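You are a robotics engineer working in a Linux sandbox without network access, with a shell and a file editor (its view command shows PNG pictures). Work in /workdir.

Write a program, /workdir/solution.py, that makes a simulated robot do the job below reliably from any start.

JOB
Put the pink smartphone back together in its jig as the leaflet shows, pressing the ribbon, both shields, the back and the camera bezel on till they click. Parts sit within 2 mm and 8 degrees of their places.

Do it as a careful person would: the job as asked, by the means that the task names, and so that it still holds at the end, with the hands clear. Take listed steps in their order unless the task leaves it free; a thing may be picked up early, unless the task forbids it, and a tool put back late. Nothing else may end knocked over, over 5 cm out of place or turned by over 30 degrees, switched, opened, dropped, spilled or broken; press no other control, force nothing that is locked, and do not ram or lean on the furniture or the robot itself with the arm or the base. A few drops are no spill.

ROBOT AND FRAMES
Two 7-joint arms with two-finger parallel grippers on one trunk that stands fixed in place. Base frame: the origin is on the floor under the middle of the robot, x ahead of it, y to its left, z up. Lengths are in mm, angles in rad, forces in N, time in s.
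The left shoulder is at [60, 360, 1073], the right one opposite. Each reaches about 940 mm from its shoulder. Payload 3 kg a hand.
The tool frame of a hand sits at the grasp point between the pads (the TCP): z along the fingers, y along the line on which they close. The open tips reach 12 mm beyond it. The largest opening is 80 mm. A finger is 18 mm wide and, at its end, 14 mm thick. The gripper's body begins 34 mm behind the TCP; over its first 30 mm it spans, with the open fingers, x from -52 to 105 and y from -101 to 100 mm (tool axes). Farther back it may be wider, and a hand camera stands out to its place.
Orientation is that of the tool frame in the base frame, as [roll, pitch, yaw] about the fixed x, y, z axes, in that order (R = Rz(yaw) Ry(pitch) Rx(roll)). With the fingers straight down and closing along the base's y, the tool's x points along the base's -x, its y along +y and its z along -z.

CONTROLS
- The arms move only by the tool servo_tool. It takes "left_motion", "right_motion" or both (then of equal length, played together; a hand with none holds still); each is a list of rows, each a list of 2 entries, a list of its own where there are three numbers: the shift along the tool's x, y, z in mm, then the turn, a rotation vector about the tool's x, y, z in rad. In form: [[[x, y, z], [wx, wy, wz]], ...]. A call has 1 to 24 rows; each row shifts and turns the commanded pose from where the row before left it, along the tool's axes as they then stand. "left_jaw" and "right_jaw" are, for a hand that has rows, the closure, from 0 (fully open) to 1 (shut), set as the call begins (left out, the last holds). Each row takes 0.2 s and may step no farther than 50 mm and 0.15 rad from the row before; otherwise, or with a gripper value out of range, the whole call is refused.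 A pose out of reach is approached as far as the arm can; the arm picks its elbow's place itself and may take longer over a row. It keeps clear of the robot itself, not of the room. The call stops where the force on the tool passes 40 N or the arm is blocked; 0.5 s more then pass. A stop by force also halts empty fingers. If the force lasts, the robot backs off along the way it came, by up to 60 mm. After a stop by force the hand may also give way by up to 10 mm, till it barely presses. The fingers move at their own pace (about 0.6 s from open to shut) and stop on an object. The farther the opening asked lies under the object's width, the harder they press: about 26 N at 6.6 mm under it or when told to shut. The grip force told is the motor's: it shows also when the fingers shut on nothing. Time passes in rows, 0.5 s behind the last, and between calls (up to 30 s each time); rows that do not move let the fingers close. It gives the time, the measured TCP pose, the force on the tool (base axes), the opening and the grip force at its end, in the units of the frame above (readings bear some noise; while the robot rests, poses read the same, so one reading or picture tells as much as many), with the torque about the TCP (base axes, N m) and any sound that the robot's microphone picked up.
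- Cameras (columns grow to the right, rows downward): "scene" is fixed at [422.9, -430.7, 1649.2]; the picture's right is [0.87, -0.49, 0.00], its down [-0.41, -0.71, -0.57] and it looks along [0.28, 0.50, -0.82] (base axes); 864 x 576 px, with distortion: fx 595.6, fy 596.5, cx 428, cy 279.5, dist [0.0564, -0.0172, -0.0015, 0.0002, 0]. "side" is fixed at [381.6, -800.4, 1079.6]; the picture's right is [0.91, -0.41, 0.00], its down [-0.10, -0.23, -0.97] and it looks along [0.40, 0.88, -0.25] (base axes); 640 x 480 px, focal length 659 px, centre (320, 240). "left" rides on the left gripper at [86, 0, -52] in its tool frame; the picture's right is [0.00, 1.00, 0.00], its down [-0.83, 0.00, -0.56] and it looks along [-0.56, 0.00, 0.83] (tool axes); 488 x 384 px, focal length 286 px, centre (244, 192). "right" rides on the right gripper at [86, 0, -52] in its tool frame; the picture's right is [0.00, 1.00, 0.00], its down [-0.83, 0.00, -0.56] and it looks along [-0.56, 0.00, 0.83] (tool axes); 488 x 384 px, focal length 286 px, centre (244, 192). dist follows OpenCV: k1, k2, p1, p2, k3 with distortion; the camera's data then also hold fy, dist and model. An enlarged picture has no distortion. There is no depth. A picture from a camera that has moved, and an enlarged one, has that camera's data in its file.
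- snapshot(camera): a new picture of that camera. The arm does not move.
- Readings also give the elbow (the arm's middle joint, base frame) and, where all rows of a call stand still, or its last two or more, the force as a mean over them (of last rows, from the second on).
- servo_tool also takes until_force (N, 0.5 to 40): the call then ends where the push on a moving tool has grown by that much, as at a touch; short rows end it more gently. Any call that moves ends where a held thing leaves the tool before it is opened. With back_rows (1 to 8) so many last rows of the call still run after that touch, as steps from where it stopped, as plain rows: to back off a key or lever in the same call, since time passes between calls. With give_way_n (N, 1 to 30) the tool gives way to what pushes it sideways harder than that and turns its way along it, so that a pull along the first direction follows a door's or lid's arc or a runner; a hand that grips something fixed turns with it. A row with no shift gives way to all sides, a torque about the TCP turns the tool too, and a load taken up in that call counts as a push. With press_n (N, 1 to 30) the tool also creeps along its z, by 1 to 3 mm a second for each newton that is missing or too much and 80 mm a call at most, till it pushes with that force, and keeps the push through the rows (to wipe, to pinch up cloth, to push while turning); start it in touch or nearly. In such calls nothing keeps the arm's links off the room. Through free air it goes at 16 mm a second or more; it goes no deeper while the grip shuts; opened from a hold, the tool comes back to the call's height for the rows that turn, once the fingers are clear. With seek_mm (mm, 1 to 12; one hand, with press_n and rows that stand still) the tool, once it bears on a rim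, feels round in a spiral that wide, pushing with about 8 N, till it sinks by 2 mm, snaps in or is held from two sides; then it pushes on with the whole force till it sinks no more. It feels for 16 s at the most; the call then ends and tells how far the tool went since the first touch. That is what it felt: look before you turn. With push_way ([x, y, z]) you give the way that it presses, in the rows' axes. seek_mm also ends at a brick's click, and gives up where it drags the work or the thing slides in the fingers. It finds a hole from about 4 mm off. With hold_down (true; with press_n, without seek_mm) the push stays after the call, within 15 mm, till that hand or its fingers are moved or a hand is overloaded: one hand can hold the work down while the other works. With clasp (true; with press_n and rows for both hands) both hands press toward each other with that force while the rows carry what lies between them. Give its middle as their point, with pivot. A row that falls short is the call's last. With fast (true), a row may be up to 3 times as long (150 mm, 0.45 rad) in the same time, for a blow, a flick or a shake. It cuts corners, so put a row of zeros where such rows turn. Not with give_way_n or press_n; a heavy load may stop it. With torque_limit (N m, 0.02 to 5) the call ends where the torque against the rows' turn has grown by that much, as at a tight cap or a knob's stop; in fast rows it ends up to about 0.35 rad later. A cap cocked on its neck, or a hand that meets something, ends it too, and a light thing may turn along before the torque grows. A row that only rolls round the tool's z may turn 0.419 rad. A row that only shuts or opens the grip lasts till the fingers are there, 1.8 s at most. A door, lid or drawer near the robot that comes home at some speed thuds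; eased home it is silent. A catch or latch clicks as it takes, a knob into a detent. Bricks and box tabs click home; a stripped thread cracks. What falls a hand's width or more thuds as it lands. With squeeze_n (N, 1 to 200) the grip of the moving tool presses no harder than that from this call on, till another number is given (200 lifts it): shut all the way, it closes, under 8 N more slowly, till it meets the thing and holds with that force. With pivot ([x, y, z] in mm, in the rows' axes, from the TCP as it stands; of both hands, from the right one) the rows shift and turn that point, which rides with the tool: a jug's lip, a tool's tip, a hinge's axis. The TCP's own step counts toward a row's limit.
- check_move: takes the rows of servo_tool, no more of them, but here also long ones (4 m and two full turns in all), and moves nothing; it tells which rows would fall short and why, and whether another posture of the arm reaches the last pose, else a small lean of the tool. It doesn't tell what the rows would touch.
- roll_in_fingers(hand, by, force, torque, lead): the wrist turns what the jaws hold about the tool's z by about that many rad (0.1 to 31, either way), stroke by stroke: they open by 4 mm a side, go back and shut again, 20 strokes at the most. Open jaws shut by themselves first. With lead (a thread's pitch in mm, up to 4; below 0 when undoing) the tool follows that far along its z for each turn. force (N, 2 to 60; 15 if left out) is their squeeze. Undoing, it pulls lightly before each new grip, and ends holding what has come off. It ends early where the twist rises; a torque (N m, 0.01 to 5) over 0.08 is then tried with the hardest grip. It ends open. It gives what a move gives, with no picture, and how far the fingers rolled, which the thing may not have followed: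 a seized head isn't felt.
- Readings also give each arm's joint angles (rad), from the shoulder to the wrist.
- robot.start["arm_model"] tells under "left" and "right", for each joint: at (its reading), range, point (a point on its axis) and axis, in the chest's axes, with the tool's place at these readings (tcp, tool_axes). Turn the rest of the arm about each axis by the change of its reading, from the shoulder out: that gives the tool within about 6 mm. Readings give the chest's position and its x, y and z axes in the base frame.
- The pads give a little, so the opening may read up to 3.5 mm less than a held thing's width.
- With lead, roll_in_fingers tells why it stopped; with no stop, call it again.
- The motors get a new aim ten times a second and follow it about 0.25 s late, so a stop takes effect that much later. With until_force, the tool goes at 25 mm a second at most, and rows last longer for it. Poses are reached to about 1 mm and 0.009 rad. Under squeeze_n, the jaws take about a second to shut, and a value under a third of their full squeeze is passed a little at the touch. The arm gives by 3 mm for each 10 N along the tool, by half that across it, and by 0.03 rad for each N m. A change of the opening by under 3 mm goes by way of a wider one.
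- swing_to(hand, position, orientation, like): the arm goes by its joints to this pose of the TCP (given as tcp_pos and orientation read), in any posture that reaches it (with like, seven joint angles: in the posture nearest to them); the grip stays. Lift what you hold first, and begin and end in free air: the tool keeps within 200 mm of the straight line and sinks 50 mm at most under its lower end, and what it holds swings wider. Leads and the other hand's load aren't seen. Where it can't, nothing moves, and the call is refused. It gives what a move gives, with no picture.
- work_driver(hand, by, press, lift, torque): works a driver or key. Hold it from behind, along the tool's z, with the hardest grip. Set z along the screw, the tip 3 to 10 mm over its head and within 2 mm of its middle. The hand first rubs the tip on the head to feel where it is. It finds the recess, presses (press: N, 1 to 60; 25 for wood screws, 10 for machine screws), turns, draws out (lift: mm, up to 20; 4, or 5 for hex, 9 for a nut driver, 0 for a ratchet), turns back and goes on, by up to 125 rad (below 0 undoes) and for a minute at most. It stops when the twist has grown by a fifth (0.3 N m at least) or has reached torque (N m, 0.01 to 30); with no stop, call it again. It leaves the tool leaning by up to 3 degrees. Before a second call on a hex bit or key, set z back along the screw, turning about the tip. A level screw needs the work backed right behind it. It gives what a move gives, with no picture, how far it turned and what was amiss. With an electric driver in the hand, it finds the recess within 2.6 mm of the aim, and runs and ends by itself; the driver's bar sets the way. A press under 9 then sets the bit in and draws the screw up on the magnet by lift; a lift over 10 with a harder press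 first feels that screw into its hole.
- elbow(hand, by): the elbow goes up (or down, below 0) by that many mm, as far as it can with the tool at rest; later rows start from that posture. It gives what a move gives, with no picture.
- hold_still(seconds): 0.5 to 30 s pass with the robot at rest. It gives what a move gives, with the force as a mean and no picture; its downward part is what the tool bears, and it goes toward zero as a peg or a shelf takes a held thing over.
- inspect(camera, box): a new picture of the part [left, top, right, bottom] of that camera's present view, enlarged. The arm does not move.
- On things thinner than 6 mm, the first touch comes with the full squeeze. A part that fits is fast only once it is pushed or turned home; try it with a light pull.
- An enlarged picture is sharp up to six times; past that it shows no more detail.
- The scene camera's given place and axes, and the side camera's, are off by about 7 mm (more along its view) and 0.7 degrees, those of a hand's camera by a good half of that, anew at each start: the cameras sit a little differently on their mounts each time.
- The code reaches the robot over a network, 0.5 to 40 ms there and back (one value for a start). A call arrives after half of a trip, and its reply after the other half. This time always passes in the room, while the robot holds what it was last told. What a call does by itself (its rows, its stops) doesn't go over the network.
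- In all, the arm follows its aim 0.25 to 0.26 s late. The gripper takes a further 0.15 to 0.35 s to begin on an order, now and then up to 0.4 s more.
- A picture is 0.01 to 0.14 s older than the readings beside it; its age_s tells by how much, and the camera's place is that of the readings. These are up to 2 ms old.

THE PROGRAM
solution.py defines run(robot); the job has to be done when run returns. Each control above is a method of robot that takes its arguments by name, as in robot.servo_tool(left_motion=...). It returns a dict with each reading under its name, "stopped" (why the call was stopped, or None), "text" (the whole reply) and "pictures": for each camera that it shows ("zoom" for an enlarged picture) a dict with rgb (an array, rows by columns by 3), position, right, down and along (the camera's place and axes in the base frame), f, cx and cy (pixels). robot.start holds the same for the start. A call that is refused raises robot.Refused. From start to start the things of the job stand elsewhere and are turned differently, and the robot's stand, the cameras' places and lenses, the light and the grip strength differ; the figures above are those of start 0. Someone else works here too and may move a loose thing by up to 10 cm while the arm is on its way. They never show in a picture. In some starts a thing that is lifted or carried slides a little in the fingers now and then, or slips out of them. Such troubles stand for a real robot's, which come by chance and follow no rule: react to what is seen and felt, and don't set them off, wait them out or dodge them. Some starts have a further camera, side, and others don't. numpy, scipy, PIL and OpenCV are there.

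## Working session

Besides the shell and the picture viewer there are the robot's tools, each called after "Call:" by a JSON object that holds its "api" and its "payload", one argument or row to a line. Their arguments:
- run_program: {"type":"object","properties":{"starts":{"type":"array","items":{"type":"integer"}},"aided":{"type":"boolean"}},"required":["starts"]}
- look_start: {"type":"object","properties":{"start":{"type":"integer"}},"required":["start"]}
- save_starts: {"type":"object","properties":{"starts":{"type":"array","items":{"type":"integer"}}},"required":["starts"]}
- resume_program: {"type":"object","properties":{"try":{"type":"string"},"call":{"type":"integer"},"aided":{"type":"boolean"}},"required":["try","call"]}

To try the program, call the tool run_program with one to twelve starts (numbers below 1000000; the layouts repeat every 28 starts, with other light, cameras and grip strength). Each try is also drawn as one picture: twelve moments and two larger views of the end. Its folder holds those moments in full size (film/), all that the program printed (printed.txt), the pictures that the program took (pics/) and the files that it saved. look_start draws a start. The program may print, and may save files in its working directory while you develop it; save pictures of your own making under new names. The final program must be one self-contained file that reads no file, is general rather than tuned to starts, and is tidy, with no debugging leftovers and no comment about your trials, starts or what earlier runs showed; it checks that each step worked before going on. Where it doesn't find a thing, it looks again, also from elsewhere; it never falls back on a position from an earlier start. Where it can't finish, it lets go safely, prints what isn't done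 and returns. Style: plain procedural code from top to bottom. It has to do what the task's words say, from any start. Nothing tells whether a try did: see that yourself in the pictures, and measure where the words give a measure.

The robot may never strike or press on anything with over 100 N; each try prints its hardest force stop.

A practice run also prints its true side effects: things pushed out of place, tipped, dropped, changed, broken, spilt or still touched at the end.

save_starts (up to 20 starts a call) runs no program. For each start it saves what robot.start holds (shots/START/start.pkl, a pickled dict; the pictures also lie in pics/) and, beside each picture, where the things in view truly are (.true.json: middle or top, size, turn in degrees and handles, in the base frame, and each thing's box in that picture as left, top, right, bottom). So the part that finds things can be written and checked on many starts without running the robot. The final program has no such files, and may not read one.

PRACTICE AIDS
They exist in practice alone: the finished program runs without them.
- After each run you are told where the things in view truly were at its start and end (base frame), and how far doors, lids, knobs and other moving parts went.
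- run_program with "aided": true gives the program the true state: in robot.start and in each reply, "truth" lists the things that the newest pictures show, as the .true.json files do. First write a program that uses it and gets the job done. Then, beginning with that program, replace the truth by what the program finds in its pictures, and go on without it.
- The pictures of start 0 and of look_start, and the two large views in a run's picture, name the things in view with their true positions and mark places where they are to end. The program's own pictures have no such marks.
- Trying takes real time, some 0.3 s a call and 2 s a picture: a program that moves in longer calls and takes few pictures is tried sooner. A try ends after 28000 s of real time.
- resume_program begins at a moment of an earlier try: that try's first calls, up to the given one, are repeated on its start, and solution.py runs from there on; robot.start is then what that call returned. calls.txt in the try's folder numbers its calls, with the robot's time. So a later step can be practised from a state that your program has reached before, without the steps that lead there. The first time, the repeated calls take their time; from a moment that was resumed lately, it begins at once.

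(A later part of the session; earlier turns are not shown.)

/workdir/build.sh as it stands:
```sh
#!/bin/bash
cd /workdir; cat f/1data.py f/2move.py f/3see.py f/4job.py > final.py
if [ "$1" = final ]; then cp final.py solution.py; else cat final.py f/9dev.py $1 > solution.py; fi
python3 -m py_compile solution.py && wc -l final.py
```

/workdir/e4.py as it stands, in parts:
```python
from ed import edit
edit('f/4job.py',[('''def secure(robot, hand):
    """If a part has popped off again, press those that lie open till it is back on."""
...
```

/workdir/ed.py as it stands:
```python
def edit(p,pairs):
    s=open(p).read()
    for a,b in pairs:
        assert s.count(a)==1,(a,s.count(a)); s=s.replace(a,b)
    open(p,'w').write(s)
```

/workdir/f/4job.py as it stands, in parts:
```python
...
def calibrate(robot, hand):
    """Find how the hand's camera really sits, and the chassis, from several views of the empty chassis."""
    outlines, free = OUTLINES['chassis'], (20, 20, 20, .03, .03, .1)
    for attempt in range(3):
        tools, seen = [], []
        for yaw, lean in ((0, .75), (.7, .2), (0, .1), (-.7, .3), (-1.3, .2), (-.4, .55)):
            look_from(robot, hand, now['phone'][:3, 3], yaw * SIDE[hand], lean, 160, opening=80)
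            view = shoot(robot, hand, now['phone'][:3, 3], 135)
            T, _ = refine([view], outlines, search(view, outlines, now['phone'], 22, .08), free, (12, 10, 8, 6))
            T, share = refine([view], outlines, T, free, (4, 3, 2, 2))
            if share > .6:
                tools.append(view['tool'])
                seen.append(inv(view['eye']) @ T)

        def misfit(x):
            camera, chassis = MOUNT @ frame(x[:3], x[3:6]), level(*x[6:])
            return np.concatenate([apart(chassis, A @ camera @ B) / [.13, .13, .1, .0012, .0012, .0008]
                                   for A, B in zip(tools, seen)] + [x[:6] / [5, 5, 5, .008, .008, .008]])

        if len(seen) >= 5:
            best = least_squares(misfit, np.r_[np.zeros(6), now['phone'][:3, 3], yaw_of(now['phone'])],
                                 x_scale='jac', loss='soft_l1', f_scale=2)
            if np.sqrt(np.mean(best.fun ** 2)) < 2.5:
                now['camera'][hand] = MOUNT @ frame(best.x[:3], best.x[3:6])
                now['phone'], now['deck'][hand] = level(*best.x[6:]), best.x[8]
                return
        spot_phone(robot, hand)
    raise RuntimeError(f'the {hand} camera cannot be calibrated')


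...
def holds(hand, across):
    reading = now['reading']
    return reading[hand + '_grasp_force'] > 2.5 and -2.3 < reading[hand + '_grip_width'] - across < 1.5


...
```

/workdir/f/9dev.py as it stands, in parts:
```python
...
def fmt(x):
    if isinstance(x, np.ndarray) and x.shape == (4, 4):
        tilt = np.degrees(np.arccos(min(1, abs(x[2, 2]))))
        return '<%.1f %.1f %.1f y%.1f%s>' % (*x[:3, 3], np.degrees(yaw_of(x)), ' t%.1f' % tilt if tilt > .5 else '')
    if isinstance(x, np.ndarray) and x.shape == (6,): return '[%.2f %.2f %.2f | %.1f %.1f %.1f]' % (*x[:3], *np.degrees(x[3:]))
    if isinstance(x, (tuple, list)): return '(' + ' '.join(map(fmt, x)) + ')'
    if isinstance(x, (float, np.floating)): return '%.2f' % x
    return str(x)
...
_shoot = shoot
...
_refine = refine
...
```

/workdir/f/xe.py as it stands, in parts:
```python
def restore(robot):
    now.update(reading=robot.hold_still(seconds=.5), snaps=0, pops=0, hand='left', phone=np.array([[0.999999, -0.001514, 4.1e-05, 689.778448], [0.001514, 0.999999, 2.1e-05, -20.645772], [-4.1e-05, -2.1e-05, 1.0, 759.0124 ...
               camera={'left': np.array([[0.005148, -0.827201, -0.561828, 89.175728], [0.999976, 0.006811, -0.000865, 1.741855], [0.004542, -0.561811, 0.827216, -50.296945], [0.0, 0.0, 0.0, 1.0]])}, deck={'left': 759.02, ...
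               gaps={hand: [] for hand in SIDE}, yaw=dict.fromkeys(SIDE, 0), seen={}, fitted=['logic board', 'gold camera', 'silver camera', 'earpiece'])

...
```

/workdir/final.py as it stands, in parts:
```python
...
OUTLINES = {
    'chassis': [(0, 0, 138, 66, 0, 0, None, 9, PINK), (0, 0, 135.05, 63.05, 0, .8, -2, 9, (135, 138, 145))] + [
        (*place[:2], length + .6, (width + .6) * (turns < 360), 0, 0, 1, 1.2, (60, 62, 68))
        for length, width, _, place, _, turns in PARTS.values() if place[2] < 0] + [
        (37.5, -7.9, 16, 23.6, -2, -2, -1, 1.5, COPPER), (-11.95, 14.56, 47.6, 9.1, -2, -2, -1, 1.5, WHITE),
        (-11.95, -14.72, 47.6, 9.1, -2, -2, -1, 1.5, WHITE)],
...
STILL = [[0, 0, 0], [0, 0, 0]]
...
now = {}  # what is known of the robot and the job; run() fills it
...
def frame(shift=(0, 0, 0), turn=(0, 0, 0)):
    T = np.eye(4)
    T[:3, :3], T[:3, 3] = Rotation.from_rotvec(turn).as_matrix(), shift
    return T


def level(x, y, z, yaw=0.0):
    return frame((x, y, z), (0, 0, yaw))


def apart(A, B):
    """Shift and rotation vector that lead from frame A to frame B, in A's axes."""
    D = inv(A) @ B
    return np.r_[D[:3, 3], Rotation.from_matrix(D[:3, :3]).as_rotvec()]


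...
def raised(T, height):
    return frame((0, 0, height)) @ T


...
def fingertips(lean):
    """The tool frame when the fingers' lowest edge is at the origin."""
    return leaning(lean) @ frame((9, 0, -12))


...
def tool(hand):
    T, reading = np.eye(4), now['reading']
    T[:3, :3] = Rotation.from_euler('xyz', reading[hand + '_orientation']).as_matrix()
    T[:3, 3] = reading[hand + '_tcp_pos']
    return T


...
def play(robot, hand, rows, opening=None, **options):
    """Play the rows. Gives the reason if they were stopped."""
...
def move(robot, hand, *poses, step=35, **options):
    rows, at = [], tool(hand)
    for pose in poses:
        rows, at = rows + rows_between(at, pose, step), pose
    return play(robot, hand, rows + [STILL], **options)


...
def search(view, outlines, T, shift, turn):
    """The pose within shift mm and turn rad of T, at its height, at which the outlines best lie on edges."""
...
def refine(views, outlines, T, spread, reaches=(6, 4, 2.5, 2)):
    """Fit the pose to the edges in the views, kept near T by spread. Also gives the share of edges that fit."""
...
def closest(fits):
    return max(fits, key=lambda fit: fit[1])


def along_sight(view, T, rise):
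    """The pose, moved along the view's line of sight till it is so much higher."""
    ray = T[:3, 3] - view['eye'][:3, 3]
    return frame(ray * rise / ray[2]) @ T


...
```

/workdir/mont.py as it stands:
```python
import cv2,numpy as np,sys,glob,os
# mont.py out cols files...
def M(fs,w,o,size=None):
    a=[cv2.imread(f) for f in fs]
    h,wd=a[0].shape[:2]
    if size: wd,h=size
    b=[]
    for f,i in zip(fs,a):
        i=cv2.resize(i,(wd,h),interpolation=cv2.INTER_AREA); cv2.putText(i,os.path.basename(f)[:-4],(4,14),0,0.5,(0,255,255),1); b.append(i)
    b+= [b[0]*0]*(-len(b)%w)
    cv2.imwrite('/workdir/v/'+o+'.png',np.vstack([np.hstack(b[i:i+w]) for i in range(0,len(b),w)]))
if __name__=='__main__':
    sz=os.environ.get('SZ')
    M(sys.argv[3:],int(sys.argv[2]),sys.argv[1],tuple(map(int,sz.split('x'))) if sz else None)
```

```bash
cd /workdir && cat > t36.py <<'EOF'
import pickle, glob, sys, time
exec(open('final.py').read())
np.set_printoptions(precision=2, suppress=True, linewidth=200)
def load(f):
    v = pickle.load(open(f, 'rb')); v['image'] = cv2.imdecode(v['image'], 1)[..., ::-1].astype('f4').copy(); return v
if __name__ == '__main__':
  outlines, free = OUTLINES['chassis'], (20, 20, 20, .03, .03, .1)
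  for f in sorted(glob.glob('runs/077_start141/n00[1-6]*.pkl')):
    v = load(f); P = v['state']['phone']; out = []
    for rise in (-24, -16, -8, 0, 8, 16, 24):
        t = time.time()
        T, _ = refine([v], outlines, search(v, outlines, along_sight(v, P, rise), 22, .08), free, (12, 10, 8, 6))
        T, share = refine([v], outlines, T, free, (4, 3, 2, 2))
        out.append('%d: %.2f z%.0f' % (rise, share, T[2, 3]))
    print(f[-16:], ' | '.join(out), '%.2fs' % (time.time() - t))
EOF
python3 t36.py
```

```text
001__calibra.pkl -24: 0.20 z731 | -16: 0.21 z746 | -8: 0.29 z754 | 0: 0.35 z771 | 8: 1.00 z776 | 16: 1.00 z776 | 24: 1.00 z776 0.33s
002__calibra.pkl -24: 0.19 z726 | -16: 0.26 z741 | -8: 0.20 z750 | 0: 0.30 z765 | 8: 0.97 z773 | 16: 0.97 z773 | 24: 0.97 z773 0.24s
003__calibra.pkl -24: 0.20 z726 | -16: 0.20 z726 | -8: 0.21 z750 | 0: 0.33 z771 | 8: 0.96 z772 | 16: 0.96 z772 | 24: 0.96 z772 0.23s
004__calibra.pkl -24: 0.21 z727 | -16: 0.26 z758 | -8: 0.26 z749 | 0: 0.29 z757 | 8: 1.00 z774 | 16: 1.00 z774 | 24: 1.00 z774 0.30s
005__calibra.pkl -24: 0.16 z727 | -16: 0.24 z755 | -8: 0.24 z751 | 0: 0.32 z761 | 8: 1.00 z773 | 16: 1.00 z773 | 24: 0.47 z782 0.30s
006__calibra.pkl -24: 0.20 z728 | -16: 0.22 z747 | -8: 0.25 z757 | 0: 0.34 z765 | 8: 1.00 z776 | 16: 1.00 z776 | 24: 1.00 z776 0.23s
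```

```bash
cd /workdir && cat > rb.py <<'EOF'
import re, glob, sys, numpy as np
num = lambda s: [float(x) for x in re.findall(r'-?\d+\.\d+', s)]
rows = []
for pat in sys.argv[2:]:
  for f in sorted(glob.glob(f'runs/{pat}*/log.txt')):
    part = None; last = None; n = 0
    for l in open(f):
        if ' == ' in l: part = l.split('== ')[1].strip(); last = None; n = 0
        elif ' examine ' in l: last = None
        elif ' settle ' in l and '[' in l: last = num(l.split('[')[1])[:6]
        elif ' grasp ' in l and last and part in sys.argv[1].split(','):
            n += 1; ok = 'False' not in l
            if n == 1: rows.append((last[1], last[0], last[2], last[3], last[5], ok, num(l.split(' w ')[1])[1], f[5:-8], part))
            last = None
rows.sort()
print(len(rows))
print(' '.join('%.2f%s' % (r[0], '' if r[5] else '(LOST %s z%.2f)' % (r[7], r[2])) + ('*' if r[6] > 20 else '') for r in rows))
EOF
python3 rb.py ribbon 048 049 054 06[5-9] 070; python3 rb.py ribbon 077;  python3 rb.py 'black camera' 048 049 054 06[5-9] 070 077
```

```text
62
-0.60 -0.50 -0.50 -0.47 -0.45 -0.44 -0.44* -0.41 -0.39 -0.37 -0.36* -0.28 -0.26 -0.25 -0.25 -0.19 -0.18 -0.18 -0.18 -0.18* -0.17 -0.16 -0.16 -0.14 -0.10 -0.10 -0.08 -0.07 -0.07 -0.06 -0.06 -0.04 -0.04 -0.01 0.00 0.08* 0.08 0.13 0.18 0.18 0.19 0.20 0.21 0.22 0.23 0.25 0.28 0.29 0.30 0.31 0.33 0.34 0.39 0.39 0.42 0.42 0.47 0.48 0.52* 0.57 0.57(LOST 066_start105 z-0.02) 0.59
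11
-0.54 -0.42 -0.21 -0.14 -0.02 0.09 0.10 0.27 0.56 0.59(LOST 077_start143 z0.23) 0.63(LOST 077_start136 z-0.44)
90
-0.62* -0.60 -0.60 -0.59 -0.58 -0.58* -0.58 -0.50 -0.49 -0.48 -0.47* -0.46 -0.45 -0.45 -0.44 -0.43 -0.39 -0.33* -0.30 -0.28 -0.28 -0.27* -0.26 -0.25 -0.24 -0.22 -0.21 -0.20 -0.20 -0.19 -0.18 -0.15* -0.14 -0.14 -0.12 -0.12 -0.09* -0.09 -0.09 -0.08 -0.05 -0.05* -0.03 -0.03 -0.02 -0.00* -0.00 0.02 0.04 0.04 0.04* 0.06* 0.07 0.08* 0.11* 0.11 0.13 0.13 0.14* 0.14 0.15 0.16 0.16* 0.16 0.16 0.17 0.18* 0.20 0.22 0.23 0.23 0.26* 0.30 0.31(LOST 070_start131 z-0.29) 0.31 0.32 0.32 0.33 0.34 0.36 0.37 0.41* 0.42 0.45 0.49* 0.51* 0.51 0.58 0.59 0.62
```

```bash
cd /workdir && SZ=366x288 python3 mont.py a 4 runs/077_start136/n10[6-9]*.jpg runs/077_start143/n11[0-3]*.jpg
```

```text
(no output)
```

View /workdir/v/a.png

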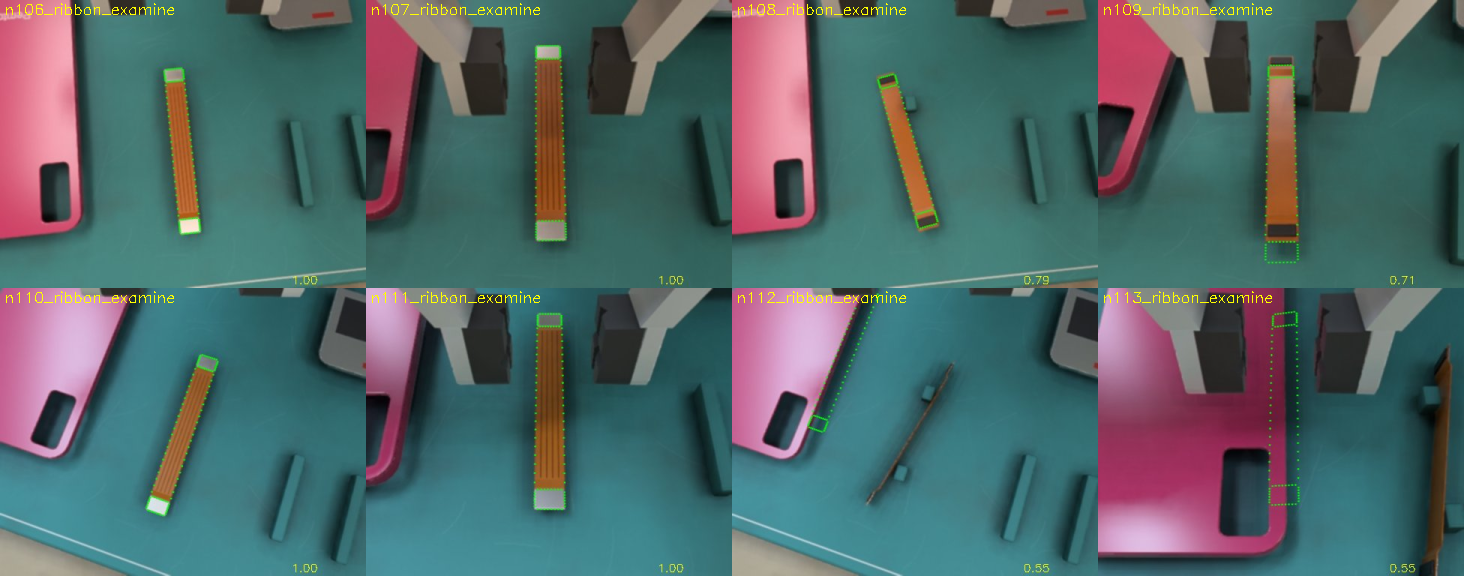

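```bash
cd /workdir && python3 - <<'EOF'
from ed import edit
edit('f/4job.py', [("""            T, _ = refine([view], outlines, search(view, outlines, now['phone'], 22, .08), free, (12, 10, 8, 6))
            T, share = refine([view], outlines, T, free, (4, 3, 2, 2))
""", """            guesses = [search(view, outlines, along_sight(view, now['phone'], rise), 22, .08) for rise in (0, -10, 10, -20, 20)]
            T, _ = closest(refine([view], outlines, guess, free, (12, 10, 8, 6, 4)) for guess in guesses)
            T, share = refine([view], outlines, T, free, (4, 3, 2, 2))
""")])
EOF
cat mkres.py mkx.sh; cat f/xe.py; tail -30 runs/076_start105/log.txt | cut -c1-160; grep -B1 -A8 "== ribbon" runs/066_start105/log.txt | cut -c1-170; grep -h calibrate runs/066_start105/log.txt
```

```text
# usage: python3 mkres.py RUN nNNN  -> prints a python snippet that rebuilds `now` as it stood at that view
import sys, glob, pickle, numpy as np
run, tag = sys.argv[1:3]
cams = {}; st = None
for f in sorted(glob.glob(f'runs/{run}/n*.pkl')):
    v = pickle.load(open(f, 'rb'))
    st = v['state']
    if 'calibra' not in f and 'inspect' in f: cams[st['hand']] = np.linalg.inv(v['tool']) @ v['eye']
    if f.split('/')[-1].startswith(tag): break
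r = lambda a: 'np.array(%s)' % np.round(a, 6).tolist()
print(f"""def restore(robot):
    now.update(reading=robot.hold_still(seconds=.5), snaps={sum(n in ('ribbon','lower shield','upper shield','back','bezel') for n in st['fitted'])}, pops=0, hand={st['hand']!r}, phone={r(st['phone'])}, pulled=128.0,
               camera={{{', '.join(f'{h!r}: {r(c)}' for h, c in cams.items())}}}, deck={ {h: round(float(z), 2) for h, z in st['deck'].items()} },
               gaps={{hand: [] for hand in SIDE}}, yaw=dict.fromkeys(SIDE, 0), seen={{}}, fitted={st['fitted']})
""")
#!/bin/bash
cd /workdir; (cat f/r92.py; echo "$1"; cat f/xd_body.py) > f/xd.py; ./build.sh f/xd.py
def restore(robot):
    now.update(reading=robot.hold_still(seconds=.5), snaps=0, pops=0, hand='left', phone=np.array([[0.999999, -0.001514, 4.1e-05, 689.778448], [0.001514, 0.999999, 2.1e-05, -20.645772], [-4.1e-05, -2.1e-05, 1.0, 759.012455], [0.0, 0.0, 0.0, 1.0]]), pulled=128.0,
               camera={'left': np.array([[0.005148, -0.827201, -0.561828, 89.175728], [0.999976, 0.006811, -0.000865, 1.741855], [0.004542, -0.561811, 0.827216, -50.296945], [0.0, 0.0, 0.0, 1.0]])}, deck={'left': 759.02, 'right': 759.03},
               gaps={hand: [] for hand in SIDE}, yaw=dict.fromkeys(SIDE, 0), seen={}, fitted=['logic board', 'gold camera', 'silver camera', 'earpiece'])

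def run(robot):
    robot = Counting(robot); restore(robot); PART[0] = 'black camera'
    nudge(robot, 'left', 'black camera', np.zeros(6))
    print(seat(robot, 'left', 'black camera')); now['fitted'].append('black camera')
    review(robot); flush(0); print(now['fitted'], EVENTS); print(*[l[:110] for l in open('log.txt') if 'sight_phone' not in l and 'measure' not in l])
 475 c347  fit True
 475 c347  == ribbon
 480 c349 ... recognise n107 (<732.5 -278.7 752.8 y4.3> 1.00) None
 483 c352 ... measure n108 (<732.6 -278.6 752.7 y4.2 t0.6> 1.00)
 483 c352 .. examine (<732.5 -278.6 752.5 y4.2> 10 1.00)
 489 c358 .. settle 5 [0.06 0.57 -0.02 | 0.0 0.0 0.3] 
 499 c362 . grasp False w 20.00 0.20 1.00
 501 c364 ... recognise n109 (<691.1 -371.9 746.5 y5.3> 0.21) None
 501 c364 .. examine None
 505 c366 .. survey 732.46 -278.58
  32 c16  calibrate left [1.31 1.93 2.19 | -0.0 0.2 0.1] <765.1 30.0 759.1 y0.0>
  75 c40  calibrate right [1.31 0.53 5.59 | 0.2 -0.0 0.3] <640.3 30.2 758.5 y-0.4>tail: cannot open 'runs/076_start105/log.txt' for reading: No such file or directory
```

```bash
cd /workdir && python3 mkres.py 066_start105 n108 > f/r105.py; cat f/r105.py | cut -c1-200; cat > f/xj_body.py <<'EOF'
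def run(robot):
    restore(robot); PART[0] = 'ribbon'; hand = 'right'; name = 'ribbon'; rd = lambda k: now['reading'][hand + '_' + k]
    grip = frame((-2.5, 0, -1)) @ fingertips(.25)
    P = tool(hand); T = level(732.5, -278.6, 752.5, np.radians(4.2)); ims = []
    def snap(tag):
        global T0
        v = _shoot(robot, hand, T[:3, 3], 40); im = np.clip(v['image'][::-1, ::-1, ::-1], 0, 255).astype('u1').copy()
        cv2.putText(im, tag, (5, 20), 0, .6, (0, 255, 255), 2); ims.append(cv2.resize(im, (366, 288)))
        v = _shoot(robot, hand, T[:3, 3], 100)
        F, share = _refine([v], OUTLINES[name], search(v, OUTLINES[name], T, 4, .03), (1, 3, .5, .3, .01, .1), (8, 6, 4, 2.5, 2))
        print(tag, 'w', rd('grip_width'), 'F', rd('wrist_force'), 'tool', fmt(apart(P, tool(hand))), 'rib', fmt(apart(T, F)), '%.2f' % share)
    snap('start')
    play(robot, hand, [STILL] * 3, opening=15, squeeze_n=200); snap('15')
    for k in range(1, 11):
        move(robot, hand, P @ frame((0, -1 - .35 * k, 0)), step=.2); snap('y%.2f' % (-1 - .35 * k))
    cv2.imwrite('ab.png', np.vstack([np.hstack(ims[i:i + 4]) for i in (0, 4, 8)]))
EOF
cat f/r105.py f/xj_body.py > f/xj.py; ./build.sh f/xj.py
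```

```text
def restore(robot):
    now.update(reading=robot.hold_still(seconds=.5), snaps=0, pops=0, hand='right', phone=np.array([[0.999976, 0.006891, 8.2e-05, 640.371199], [-0.006891, 0.999976, 1.6e-05, 30.513487], [-8.2e-05, -1.
               camera={'left': np.array([[0.000394, -0.826994, -0.562156, 83.478083], [0.999988, -0.002381, 0.004205, 1.311375], [-0.004816, -0.562151, 0.826983, -51.175548], [0.0, 0.0, 0.0, 1.0]]), '
               gaps={hand: [] for hand in SIDE}, yaw=dict.fromkeys(SIDE, 0), seen={}, fitted=['logic board', 'gold camera', 'silver camera', 'earpiece', 'black camera', 'socket board', 'loudspeaker', 

1075 final.py
```

Call:
{"api": "resume_program", "payload": {
  "try": "066_start105",
  "call": 358
}}

```text
start 105: the program ran to its end; ended at 511 s after 36 calls; force stops 0; side effects: pr jig was pushed out of place; picture: runs/078_start105/film.png
truly, at the start (base frame, mm): blue logic board middle [796.0, 315.0, 754.0], turned -100.0 degrees; green socket board middle [784.0, 252.0, 754.0], turned -100.0 degrees; loudspeaker module middle [774.0, 199.0, 755.0], turned -100.0 degrees; large silver camera middle [736.0, 332.0, 756.0], turned -100.0 degrees; gold wide camera middle [725.0, 275.0, 756.0], turned -100.0 degrees; small black camera middle [715.0, 218.0, 755.0], turned -100.0 degrees; red earpiece middle [681.0, 343.0, 755.0], turned -100.0 degrees; coin motor middle [670.0, 285.0, 755.0], turned -100.0 degrees; silver flat battery middle [741.0, -202.0, 755.0], turned -86.0 degrees; orange ribbon strip middle [733.0, -279.0, 753.0], turned -86.0 degrees; steel upper shield middle [647.0, -209.0, 755.0], turned -86.0 degrees; black lower shield middle [610.0, -276.0, 755.0], turned -86.0 degrees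; pink back shell middle [705.0, -365.0, 756.0], turned -86.0 degrees; camera bezel middle [660.0, 228.0, 754.0], turned -100.0 degrees; teal sorting board middle [689.0, -284.0, 748.0], turned -86.0 degrees; white sorting board middle [725.0, 275.0, 746.0], turned -100.0 degrees
truly, at the end (base frame, mm): blue logic board middle [678.0, 22.0, 758.0], turned -90.0 degrees; green socket board middle [585.0, 33.0, 758.0], turned -90.0 degrees; loudspeaker module middle [585.0, 10.0, 759.0], turned -90.0 degrees; large silver camera middle [698.0, 51.0, 760.0], turned -91.0 degrees; gold wide camera middle [683.0, 51.0, 760.0], turned -91.0 degrees; small black camera middle [701.0, 10.0, 759.0], turned -90.0 degrees; red earpiece middle [701.0, 30.0, 759.0], turned -91.0 degrees; coin motor middle [585.0, 54.0, 759.0], turned -90.0 degrees; silver flat battery middle [629.0, 30.0, 759.0], turned -90.0 degrees; orange ribbon strip middle [733.0, -276.0, 753.0], turned -86.0 degrees; steel upper shield middle [647.0, -209.0, 755.0], turned -86.0 degrees; black lower shield middle [610.0, -276.0, 755.0], turned -86.0 degrees; pink back shell middle [705.0, -365.0, 756.0], turned -86.0 degrees; camera bezel middle [660.0, 228.0, 754.0], turned -100.0 degrees; teal sorting board middle [689.0, -284.0, 748.0], turned -86.0 degrees; aluminium phone jig middle [641.0, 30.0, 749.0], turned -90.0 degrees
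start w 24.9 F [0.4, -0.5, 0.2] tool [-0.00 0.00 0.00 | 0.0 -0.0 0.0] rib [0.17 -0.01 0.19 | 0.0 -0.0 -0.1] 1.00
15 w 14.8 F [-0.2, 0.1, -0.1] tool [-0.00 0.00 0.00 | 0.0 -0.0 0.0] rib [0.17 -0.01 0.18 | 0.1 -0.1 -0.1] 1.00
y-1.35 w 14.8 F [0.3, -0.4, -0.2] tool [0.82 -1.45 0.01 | 0.0 -0.0 0.0] rib [0.08 0.14 0.20 | -1.1 -0.0 -0.1] 1.00
y-1.70 w 14.8 F [-0.7, 0.5, 0.3] tool [-0.01 -2.01 -0.21 | 0.0 -0.0 0.0] rib [0.15 0.05 0.20 | -1.5 -0.0 -0.1] 1.00
y-2.05 w 14.8 F [0.1, 0.3, -0.4] tool [-0.01 -2.01 -0.21 | 0.0 -0.0 0.0] rib [0.15 0.10 0.22 | -1.5 -0.1 -0.1] 1.00
y-2.40 w 14.8 F [-0.1, -0.1, 0.5] tool [-0.02 -3.31 -0.21 | 0.0 -0.0 0.0] rib [0.34 0.26 0.12 | -1.4 -0.0 -0.1] 1.00
y-2.75 w 14.8 F [0.0, -0.3, -1.2] tool [-0.02 -3.31 -0.21 | 0.0 -0.0 0.0] rib [0.35 0.29 0.12 | -1.2 -0.0 -0.1] 1.00
y-3.10 w 14.8 F [0.6, -0.1, 0.0] tool [-0.84 -2.44 1.13 | 0.0 -0.0 0.0] rib [0.31 0.35 0.13 | -1.2 -0.1 -0.1] 1.00
y-3.45 w 14.8 F [-0.7, 0.5, -0.6] tool [0.90 -2.86 -0.70 | 0.0 -0.0 0.0] rib [0.32 0.45 0.12 | -1.9 -0.0 -0.1] 1.00
y-3.80 w 14.8 F [0.1, 0.0, 0.7] tool [-0.20 -3.53 -0.25 | 0.0 -0.0 0.0] rib [0.20 0.52 0.17 | -0.9 -0.1 -0.1] 1.00
y-4.15 w 14.8 F [0.3, 0.7, 0.7] tool [-0.20 -5.51 1.09 | 0.0 -0.0 0.0] rib [0.66 2.63 0.15 | -1.6 -0.0 -0.3] 1.00
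y-4.50 w 14.8 F [0.7, -0.3, 0.4] tool [0.10 -4.10 0.34 | 0.0 -0.0 0.0] rib [0.63 2.63 0.08 | -1.1 -0.0 -0.4] 1.00
```

View /workdir/runs/078_start105/ab.png

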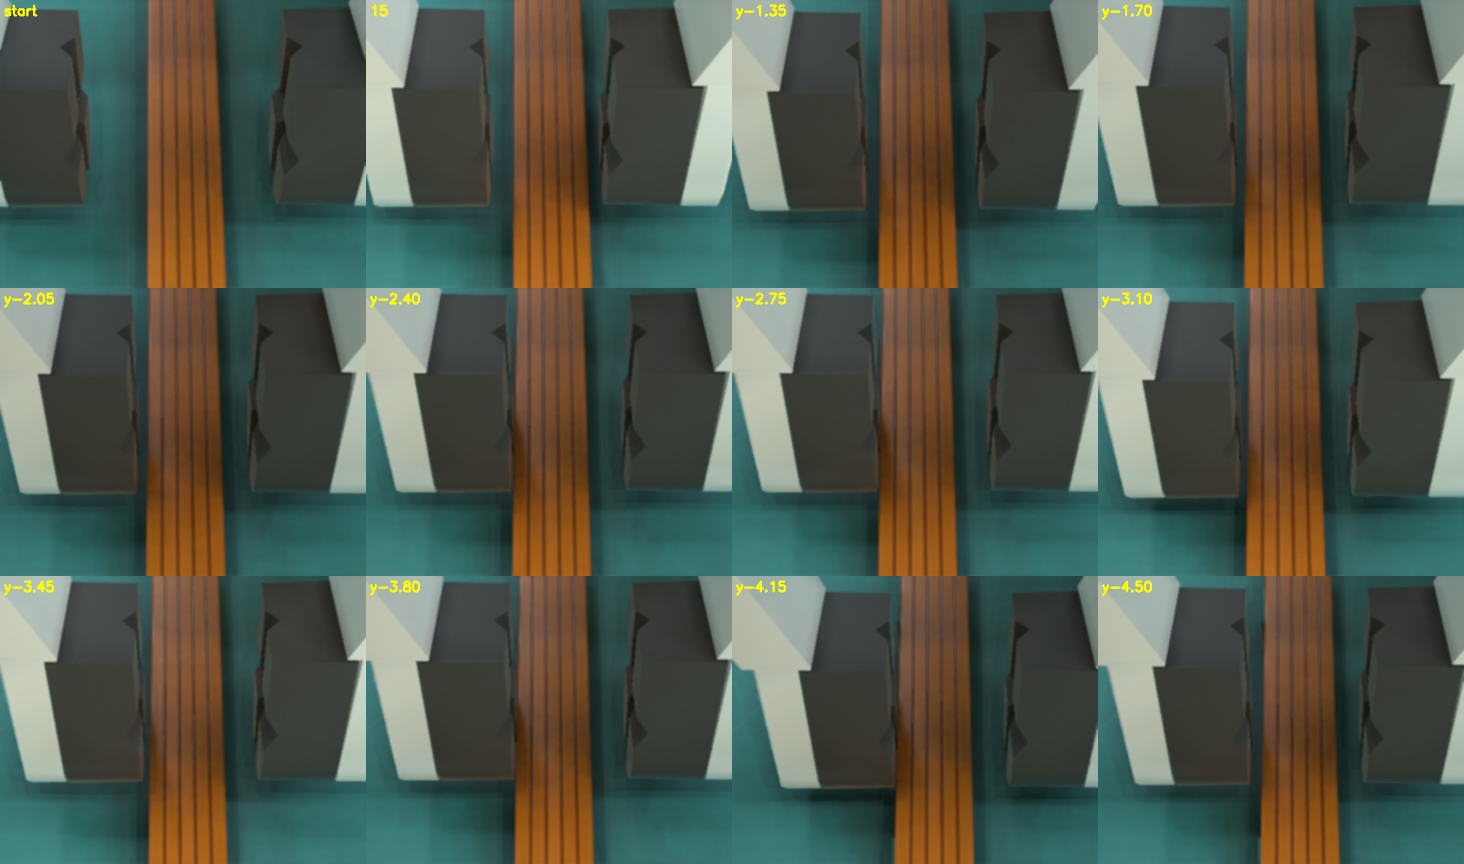

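```bash
cd /workdir && cat > f/xk_body.py <<'EOF'
def run(robot):
    restore(robot); PART[0] = 'ribbon'; hand = 'right'; name = 'ribbon'; rd = lambda k: now['reading'][hand + '_' + k]
    T = level(732.5, -278.6, 752.7, np.radians(4.2)); rng = np.random.default_rng(SEED)
    P = T @ frame((-2.5, 0, DEPTH)) @ fingertips(LEAN); at = 0; out = []
    for k in range(N):
        goal = (-1) ** k * OFF(k) / 2
        for _ in range(4):
            move(robot, hand, raised(P, 1.5) @ frame((0, goal, 0)), P @ frame((0, goal, 0)), step=2, opening=OPEN, squeeze_n=200)
            e = apart(P, tool(hand))
            if abs(e[1] - goal) < .25 and abs(e[2]) < .7: break
        st = CLOSE(robot, hand)
        ok = holds(hand, 10) and not st
        out.append('%.1f:%d%s' % (e[1] - at, rd('grasp_force'), '' if ok else ' LOST w%.1f z%.1f %s' % (rd('grip_width'), e[2], st))); at = e[1]
        if not ok: break
        play(robot, hand, [STILL], opening=OPEN, squeeze_n=200)
    print(len(out), ' '.join(out))
def staged(robot, hand):
    play(robot, hand, [STILL], opening=13, squeeze_n=200); return play(robot, hand, [STILL] * 5, opening=7)
def slow(robot, hand):
    return play(robot, hand, [STILL] * 9, opening=6.5, squeeze_n=6)
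EOF
cat > mkk.sh <<'EOF'
#!/bin/bash
cd /workdir; (cat f/r105.py f/xk_body.py; echo "SEED=1; DEPTH=-1; LEAN=.25; N=60; OPEN=24; CLOSE=staged; OFF=lambda k: .9"; echo "$1") > f/xk.py; ./build.sh f/xk.py
EOF
chmod +x mkk.sh; ./mkk.sh "N=80; OFF=lambda k: .3 + k * .015"
```

```text
1075 final.py
```

Call:
{"api": "resume_program", "payload": {
  "try": "066_start105",
  "call": 358
}}

```text
start 105: the program ran to its end; ended at 535 s after 37 calls; force stops 0; side effects: pr jig was pushed out of place; picture: runs/079_start105/film.png
truly, at the start (base frame, mm): blue logic board middle [796.0, 315.0, 754.0], turned -100.0 degrees; green socket board middle [784.0, 252.0, 754.0], turned -100.0 degrees; loudspeaker module middle [774.0, 199.0, 755.0], turned -100.0 degrees; large silver camera middle [736.0, 332.0, 756.0], turned -100.0 degrees; gold wide camera middle [725.0, 275.0, 756.0], turned -100.0 degrees; small black camera middle [715.0, 218.0, 755.0], turned -100.0 degrees; red earpiece middle [681.0, 343.0, 755.0], turned -100.0 degrees; coin motor middle [670.0, 285.0, 755.0], turned -100.0 degrees; silver flat battery middle [741.0, -202.0, 755.0], turned -86.0 degrees; orange ribbon strip middle [733.0, -279.0, 753.0], turned -86.0 degrees; steel upper shield middle [647.0, -209.0, 755.0], turned -86.0 degrees; black lower shield middle [610.0, -276.0, 755.0], turned -86.0 degrees; pink back shell middle [705.0, -365.0, 756.0], turned -86.0 degrees; camera bezel middle [660.0, 228.0, 754.0], turned -100.0 degrees; teal sorting board middle [689.0, -284.0, 748.0], turned -86.0 degrees; white sorting board middle [725.0, 275.0, 746.0], turned -100.0 degrees
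truly, at the end (base frame, mm): blue logic board middle [678.0, 22.0, 758.0], turned -90.0 degrees; green socket board middle [585.0, 33.0, 758.0], turned -90.0 degrees; loudspeaker module middle [585.0, 10.0, 759.0], turned -90.0 degrees; large silver camera middle [698.0, 51.0, 760.0], turned -91.0 degrees; gold wide camera middle [683.0, 51.0, 760.0], turned -91.0 degrees; small black camera middle [701.0, 10.0, 759.0], turned -90.0 degrees; red earpiece middle [701.0, 30.0, 759.0], turned -91.0 degrees; coin motor middle [585.0, 54.0, 759.0], turned -90.0 degrees; silver flat battery middle [629.0, 30.0, 759.0], turned -90.0 degrees; orange ribbon strip middle [733.0, -277.0, 756.0], turned -55.0 degrees; steel upper shield middle [647.0, -209.0, 755.0], turned -86.0 degrees; black lower shield middle [610.0, -276.0, 755.0], turned -86.0 degrees; pink back shell middle [705.0, -365.0, 756.0], turned -86.0 degrees; camera bezel middle [660.0, 228.0, 754.0], turned -100.0 degrees; teal sorting board middle [689.0, -284.0, 748.0], turned -86.0 degrees; aluminium phone jig middle [641.0, 30.0, 749.0], turned -90.0 degrees
6 0.2:10 -0.2:22 -0.7:12 0.3:13 0.6:10 -1.0:0 LOST w7.4 z-1.0 None
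```

```bash
cd /workdir && ./mkk.sh "N=60; CLOSE=slow; OFF=lambda k: 1.0"
```

```text
1075 final.py
```

Call:
{"api": "resume_program", "payload": {
  "try": "066_start105",
  "call": 358
}}

```text
start 105: the program ran to its end; ended at 506 s after 11 calls; force stops 0; side effects: pr jig was pushed out of place; pr flex is still touched; picture: runs/080_start105/film.png
truly, at the start (base frame, mm): blue logic board middle [796.0, 315.0, 754.0], turned -100.0 degrees; green socket board middle [784.0, 252.0, 754.0], turned -100.0 degrees; loudspeaker module middle [774.0, 199.0, 755.0], turned -100.0 degrees; large silver camera middle [736.0, 332.0, 756.0], turned -100.0 degrees; gold wide camera middle [725.0, 275.0, 756.0], turned -100.0 degrees; small black camera middle [715.0, 218.0, 755.0], turned -100.0 degrees; red earpiece middle [681.0, 343.0, 755.0], turned -100.0 degrees; coin motor middle [670.0, 285.0, 755.0], turned -100.0 degrees; silver flat battery middle [741.0, -202.0, 755.0], turned -86.0 degrees; orange ribbon strip middle [733.0, -279.0, 753.0], turned -86.0 degrees; steel upper shield middle [647.0, -209.0, 755.0], turned -86.0 degrees; black lower shield middle [610.0, -276.0, 755.0], turned -86.0 degrees; pink back shell middle [705.0, -365.0, 756.0], turned -86.0 degrees; camera bezel middle [660.0, 228.0, 754.0], turned -100.0 degrees; teal sorting board middle [689.0, -284.0, 748.0], turned -86.0 degrees; white sorting board middle [725.0, 275.0, 746.0], turned -100.0 degrees
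truly, at the end (base frame, mm): blue logic board middle [678.0, 22.0, 758.0], turned -90.0 degrees; green socket board middle [585.0, 33.0, 758.0], turned -90.0 degrees; loudspeaker module middle [585.0, 10.0, 759.0], turned -90.0 degrees; large silver camera middle [698.0, 51.0, 760.0], turned -91.0 degrees; gold wide camera middle [683.0, 51.0, 760.0], turned -91.0 degrees; small black camera middle [701.0, 10.0, 759.0], turned -90.0 degrees; red earpiece middle [701.0, 30.0, 759.0], turned -91.0 degrees; coin motor middle [585.0, 54.0, 759.0], turned -90.0 degrees; silver flat battery middle [629.0, 30.0, 759.0], turned -90.0 degrees; orange ribbon strip middle [732.0, -277.0, 753.0], turned -86.0 degrees; steel upper shield middle [647.0, -209.0, 755.0], turned -86.0 degrees; black lower shield middle [610.0, -276.0, 755.0], turned -86.0 degrees; pink back shell middle [705.0, -365.0, 756.0], turned -86.0 degrees; camera bezel middle [660.0, 228.0, 754.0], turned -100.0 degrees; teal sorting board middle [689.0, -284.0, 748.0], turned -86.0 degrees; aluminium phone jig middle [641.0, 30.0, 749.0], turned -90.0 degrees
2 0.7:6 -2.2:14 LOST w9.4 z-0.5 stopped in row 3 (right hand): the held thing left the tool; the commanded pose is now the measured one
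```

```bash
cd /workdir && python3 - <<'EOF'
from ed import edit
edit('f/xk_body.py', [("""        for _ in range(4):
            move(robot, hand, raised(P, 1.5) @ frame((0, goal, 0)), P @ frame((0, goal, 0)), step=2, opening=OPEN, squeeze_n=200)
            e = apart(P, tool(hand))
            if abs(e[1] - goal) < .25 and abs(e[2]) < .7: break
""", """        for j in range(12):
            e = apart(P, tool(hand))
            if abs(e[1] - goal) < .2 and abs(e[2]) < .6 and abs(e[0]) < 1: break
            pose = tool(hand) @ frame(-(e[:3] - (0, goal, 0)) * .7)
            move(robot, hand, *[raised(pose, 1.5)] * (j % 2), pose, step=2)
        e = apart(P, tool(hand))
"""), ("ok = holds(hand, 10) and not st", "ok = holds(hand, 10)"), ("'' if ok else", "'!' * bool(st) if ok else"),
("play(robot, hand, [STILL], opening=OPEN, squeeze_n=200)", "play(robot, hand, [STILL] * 3, opening=OPEN, squeeze_n=200)")])
EOF
./mkk.sh "N=60; CLOSE=slow; OFF=lambda k: 1.0"
```

```text
1075 final.py
```

Call:
{"api": "resume_program", "payload": {
  "try": "066_start105",
  "call": 358
}}

```text
start 105: the program ran to its end; ended at 975 s after 330 calls; force stops 0; side effects: pr jig was pushed out of place; pr flex is still touched; picture: runs/081_start105/film.png
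truly, at the start (base frame, mm): blue logic board middle [796.0, 315.0, 754.0], turned -100.0 degrees; green socket board middle [784.0, 252.0, 754.0], turned -100.0 degrees; loudspeaker module middle [774.0, 199.0, 755.0], turned -100.0 degrees; large silver camera middle [736.0, 332.0, 756.0], turned -100.0 degrees; gold wide camera middle [725.0, 275.0, 756.0], turned -100.0 degrees; small black camera middle [715.0, 218.0, 755.0], turned -100.0 degrees; red earpiece middle [681.0, 343.0, 755.0], turned -100.0 degrees; coin motor middle [670.0, 285.0, 755.0], turned -100.0 degrees; silver flat battery middle [741.0, -202.0, 755.0], turned -86.0 degrees; orange ribbon strip middle [733.0, -279.0, 753.0], turned -86.0 degrees; steel upper shield middle [647.0, -209.0, 755.0], turned -86.0 degrees; black lower shield middle [610.0, -276.0, 755.0], turned -86.0 degrees; pink back shell middle [705.0, -365.0, 756.0], turned -86.0 degrees; camera bezel middle [660.0, 228.0, 754.0], turned -100.0 degrees; teal sorting board middle [689.0, -284.0, 748.0], turned -86.0 degrees; white sorting board middle [725.0, 275.0, 746.0], turned -100.0 degrees
truly, at the end (base frame, mm): blue logic board middle [678.0, 22.0, 758.0], turned -90.0 degrees; green socket board middle [585.0, 33.0, 758.0], turned -90.0 degrees; loudspeaker module middle [585.0, 10.0, 759.0], turned -90.0 degrees; large silver camera middle [698.0, 51.0, 760.0], turned -91.0 degrees; gold wide camera middle [683.0, 51.0, 760.0], turned -91.0 degrees; small black camera middle [701.0, 10.0, 759.0], turned -90.0 degrees; red earpiece middle [701.0, 30.0, 759.0], turned -91.0 degrees; coin motor middle [585.0, 54.0, 759.0], turned -90.0 degrees; silver flat battery middle [629.0, 30.0, 759.0], turned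 -90.0 degrees; orange ribbon strip middle [732.0, -279.0, 753.0], turned -86.0 degrees; steel upper shield middle [647.0, -209.0, 755.0], turned -86.0 degrees; black lower shield middle [610.0, -276.0, 755.0], turned -86.0 degrees; pink back shell middle [705.0, -365.0, 756.0], turned -86.0 degrees; camera bezel middle [660.0, 228.0, 754.0], turned -100.0 degrees; teal sorting board middle [689.0, -284.0, 748.0], turned -86.0 degrees; aluminium phone jig middle [641.0, 30.0, 749.0], turned -90.0 degrees
45 0.6:6 -1.3:6 1.2:5 -1.1:6 1.0:20 -0.9:10 0.8:16 -0.9:17 1.0:7 -0.8:8 0.8:12 -1.1:15 0.5:7 -0.3:8 1.1:13 -1.0:7 0.9:20 -0.8:5 0.9:19 -1.1:11 1.8:16 -1.3:4 0.4:7 -0.7:7 0.7:12 -0.8:6 0.9:20 -1.1:5 1.3:14 -1.0:8 0.9:7 -1.1:8 0.8:15 -0.6:3 0.7:7 -1.0:20 1.2:7 -1.2:8 1.0:8 -1.0:18 1.0:4 -1.1:7 1.3:15 -1.6:7 1.5:2 LOST w9.7 z-0.0 stopped in row 1 (right hand): the held thing left the tool; the commanded pose is now the measured one
```

```bash
cd /workdir && grep -n squeeze_n bak/f_066/4job.py bak/f_054/4job.py; cat >> f/xk_body.py <<'EOF'
LOGF = []
def softer(robot, hand):
    play(robot, hand, [STILL] * 12, opening=6.5, squeeze_n=2.5); a = now['reading']['right_grasp_force'], now['reading']['right_grip_width']
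    LOGF.append('%.1f/%.1f' % a)
    st = play(robot, hand, [STILL] * 3, opening=6.5, squeeze_n=7)
    if len(LOGF) % 10 == 0: print(*LOGF[-10:])
    return st
EOF
./mkk.sh "N=50; CLOSE=softer; OFF=lambda k: 1.0"
```

```text
bak/f_066/4job.py:102:                play(robot, hand, [STILL] * 7, opening=0, squeeze_n=16)
bak/f_066/4job.py:313:            play(robot, hand, [STILL] * 9, opening=across - 3.5, squeeze_n=10 if across > 15 else 6)
bak/f_054/4job.py:102:                play(robot, hand, [STILL] * 7, opening=0, squeeze_n=16)
bak/f_054/4job.py:311:            play(robot, hand, [STILL] * 9, opening=across - 3.5, squeeze_n=10 if across > 15 else 6)
1075 final.py
```

Call:
{"api": "resume_program", "payload": {
  "try": "066_start105",
  "call": 358
}}

```text
start 105: the program ran to its end; ended at 1091 s after 385 calls; force stops 0; side effects: pr jig was pushed out of place; picture: runs/082_start105/film.png
truly, at the start (base frame, mm): blue logic board middle [796.0, 315.0, 754.0], turned -100.0 degrees; green socket board middle [784.0, 252.0, 754.0], turned -100.0 degrees; loudspeaker module middle [774.0, 199.0, 755.0], turned -100.0 degrees; large silver camera middle [736.0, 332.0, 756.0], turned -100.0 degrees; gold wide camera middle [725.0, 275.0, 756.0], turned -100.0 degrees; small black camera middle [715.0, 218.0, 755.0], turned -100.0 degrees; red earpiece middle [681.0, 343.0, 755.0], turned -100.0 degrees; coin motor middle [670.0, 285.0, 755.0], turned -100.0 degrees; silver flat battery middle [741.0, -202.0, 755.0], turned -86.0 degrees; orange ribbon strip middle [733.0, -279.0, 753.0], turned -86.0 degrees; steel upper shield middle [647.0, -209.0, 755.0], turned -86.0 degrees; black lower shield middle [610.0, -276.0,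 755.0], turned -86.0 degrees; pink back shell middle [705.0, -365.0, 756.0], turned -86.0 degrees; camera bezel middle [660.0, 228.0, 754.0], turned -100.0 degrees; teal sorting board middle [689.0, -284.0, 748.0], turned -86.0 degrees; white sorting board middle [725.0, 275.0, 746.0], turned -100.0 degrees
truly, at the end (base frame, mm): blue logic board middle [678.0, 22.0, 758.0], turned -90.0 degrees; green socket board middle [585.0, 33.0, 758.0], turned -90.0 degrees; loudspeaker module middle [585.0, 10.0, 759.0], turned -90.0 degrees; large silver camera middle [698.0, 51.0, 760.0], turned -91.0 degrees; gold wide camera middle [683.0, 51.0, 760.0], turned -91.0 degrees; small black camera middle [701.0, 10.0, 759.0], turned -90.0 degrees; red earpiece middle [701.0, 30.0, 759.0], turned -91.0 degrees; coin motor middle [585.0, 54.0, 759.0], turned -90.0 degrees; silver flat battery middle [629.0, 30.0, 759.0], turned -90.0 degrees; orange ribbon strip middle [734.0, -278.0, 753.0], turned -86.0 degrees; steel upper shield middle [647.0, -209.0, 755.0], turned -86.0 degrees; black lower shield middle [610.0, -276.0, 755.0], turned -86.0 degrees; pink back shell middle [705.0, -365.0, 756.0], turned -86.0 degrees; camera bezel middle [660.0, 228.0, 754.0], turned -100.0 degrees; teal sorting board middle [689.0, -284.0, 748.0], turned -86.0 degrees; aluminium phone jig middle [641.0, 30.0, 749.0], turned -90.0 degrees
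3.9/9.6 15.5/9.2 4.4/9.5 17.2/9.0 13.5/8.9 4.5/9.9 4.1/9.7 4.6/9.5 13.3/9.3 15.5/8.9
13.3/9.2 4.7/9.8 4.4/9.5 4.3/9.5 3.5/9.6 5.3/9.7 4.5/9.8 4.5/9.8 4.4/9.8 14.0/9.2
13.2/9.3 18.8/9.2 11.3/9.2 3.6/9.5 13.8/9.3 4.1/9.6 4.2/9.6 20.2/8.9 18.6/9.3 13.5/9.4
3.5/9.3 4.5/9.6 4.8/9.7 20.7/8.9 13.0/9.3 3.9/10.0 4.3/9.6 21.6/9.0 3.6/9.5 2.1/9.7
13.0/9.2 4.0/9.9 2.1/9.7 4.2/9.8 21.7/9.1 18.0/9.1 2.2/9.6 12.1/9.3 17.2/9.0 5.0/9.5
50 0.6:6 -1.0:15 0.9:5 -1.1:16 1.2:13 -1.3:6 1.1:4 -0.9:4 0.8:13 -0.8:15 1.0:13 -1.2:4 1.2:4 -1.1:3 0.9:6 -0.7:4 0.9:4 -0.9:4 0.7:4 0.2:13 -0.2:13 -0.9:18 1.0:11 -1.1:19 0.9:14 -0.8:4 0.8:4 -0.8:19 0.8:17 -0.7:13 0.9:6 -0.9:6 0.8:4 -1.1:20 1.2:13 -1.0:4 1.0:4 -1.1:21 1.1:6 -0.8:6 0.7:12 -1.0:6 1.3:19 -1.0:6 0.7:21 -1.0:17 1.2:6 -1.2:11 1.6:16 -1.3:4
```

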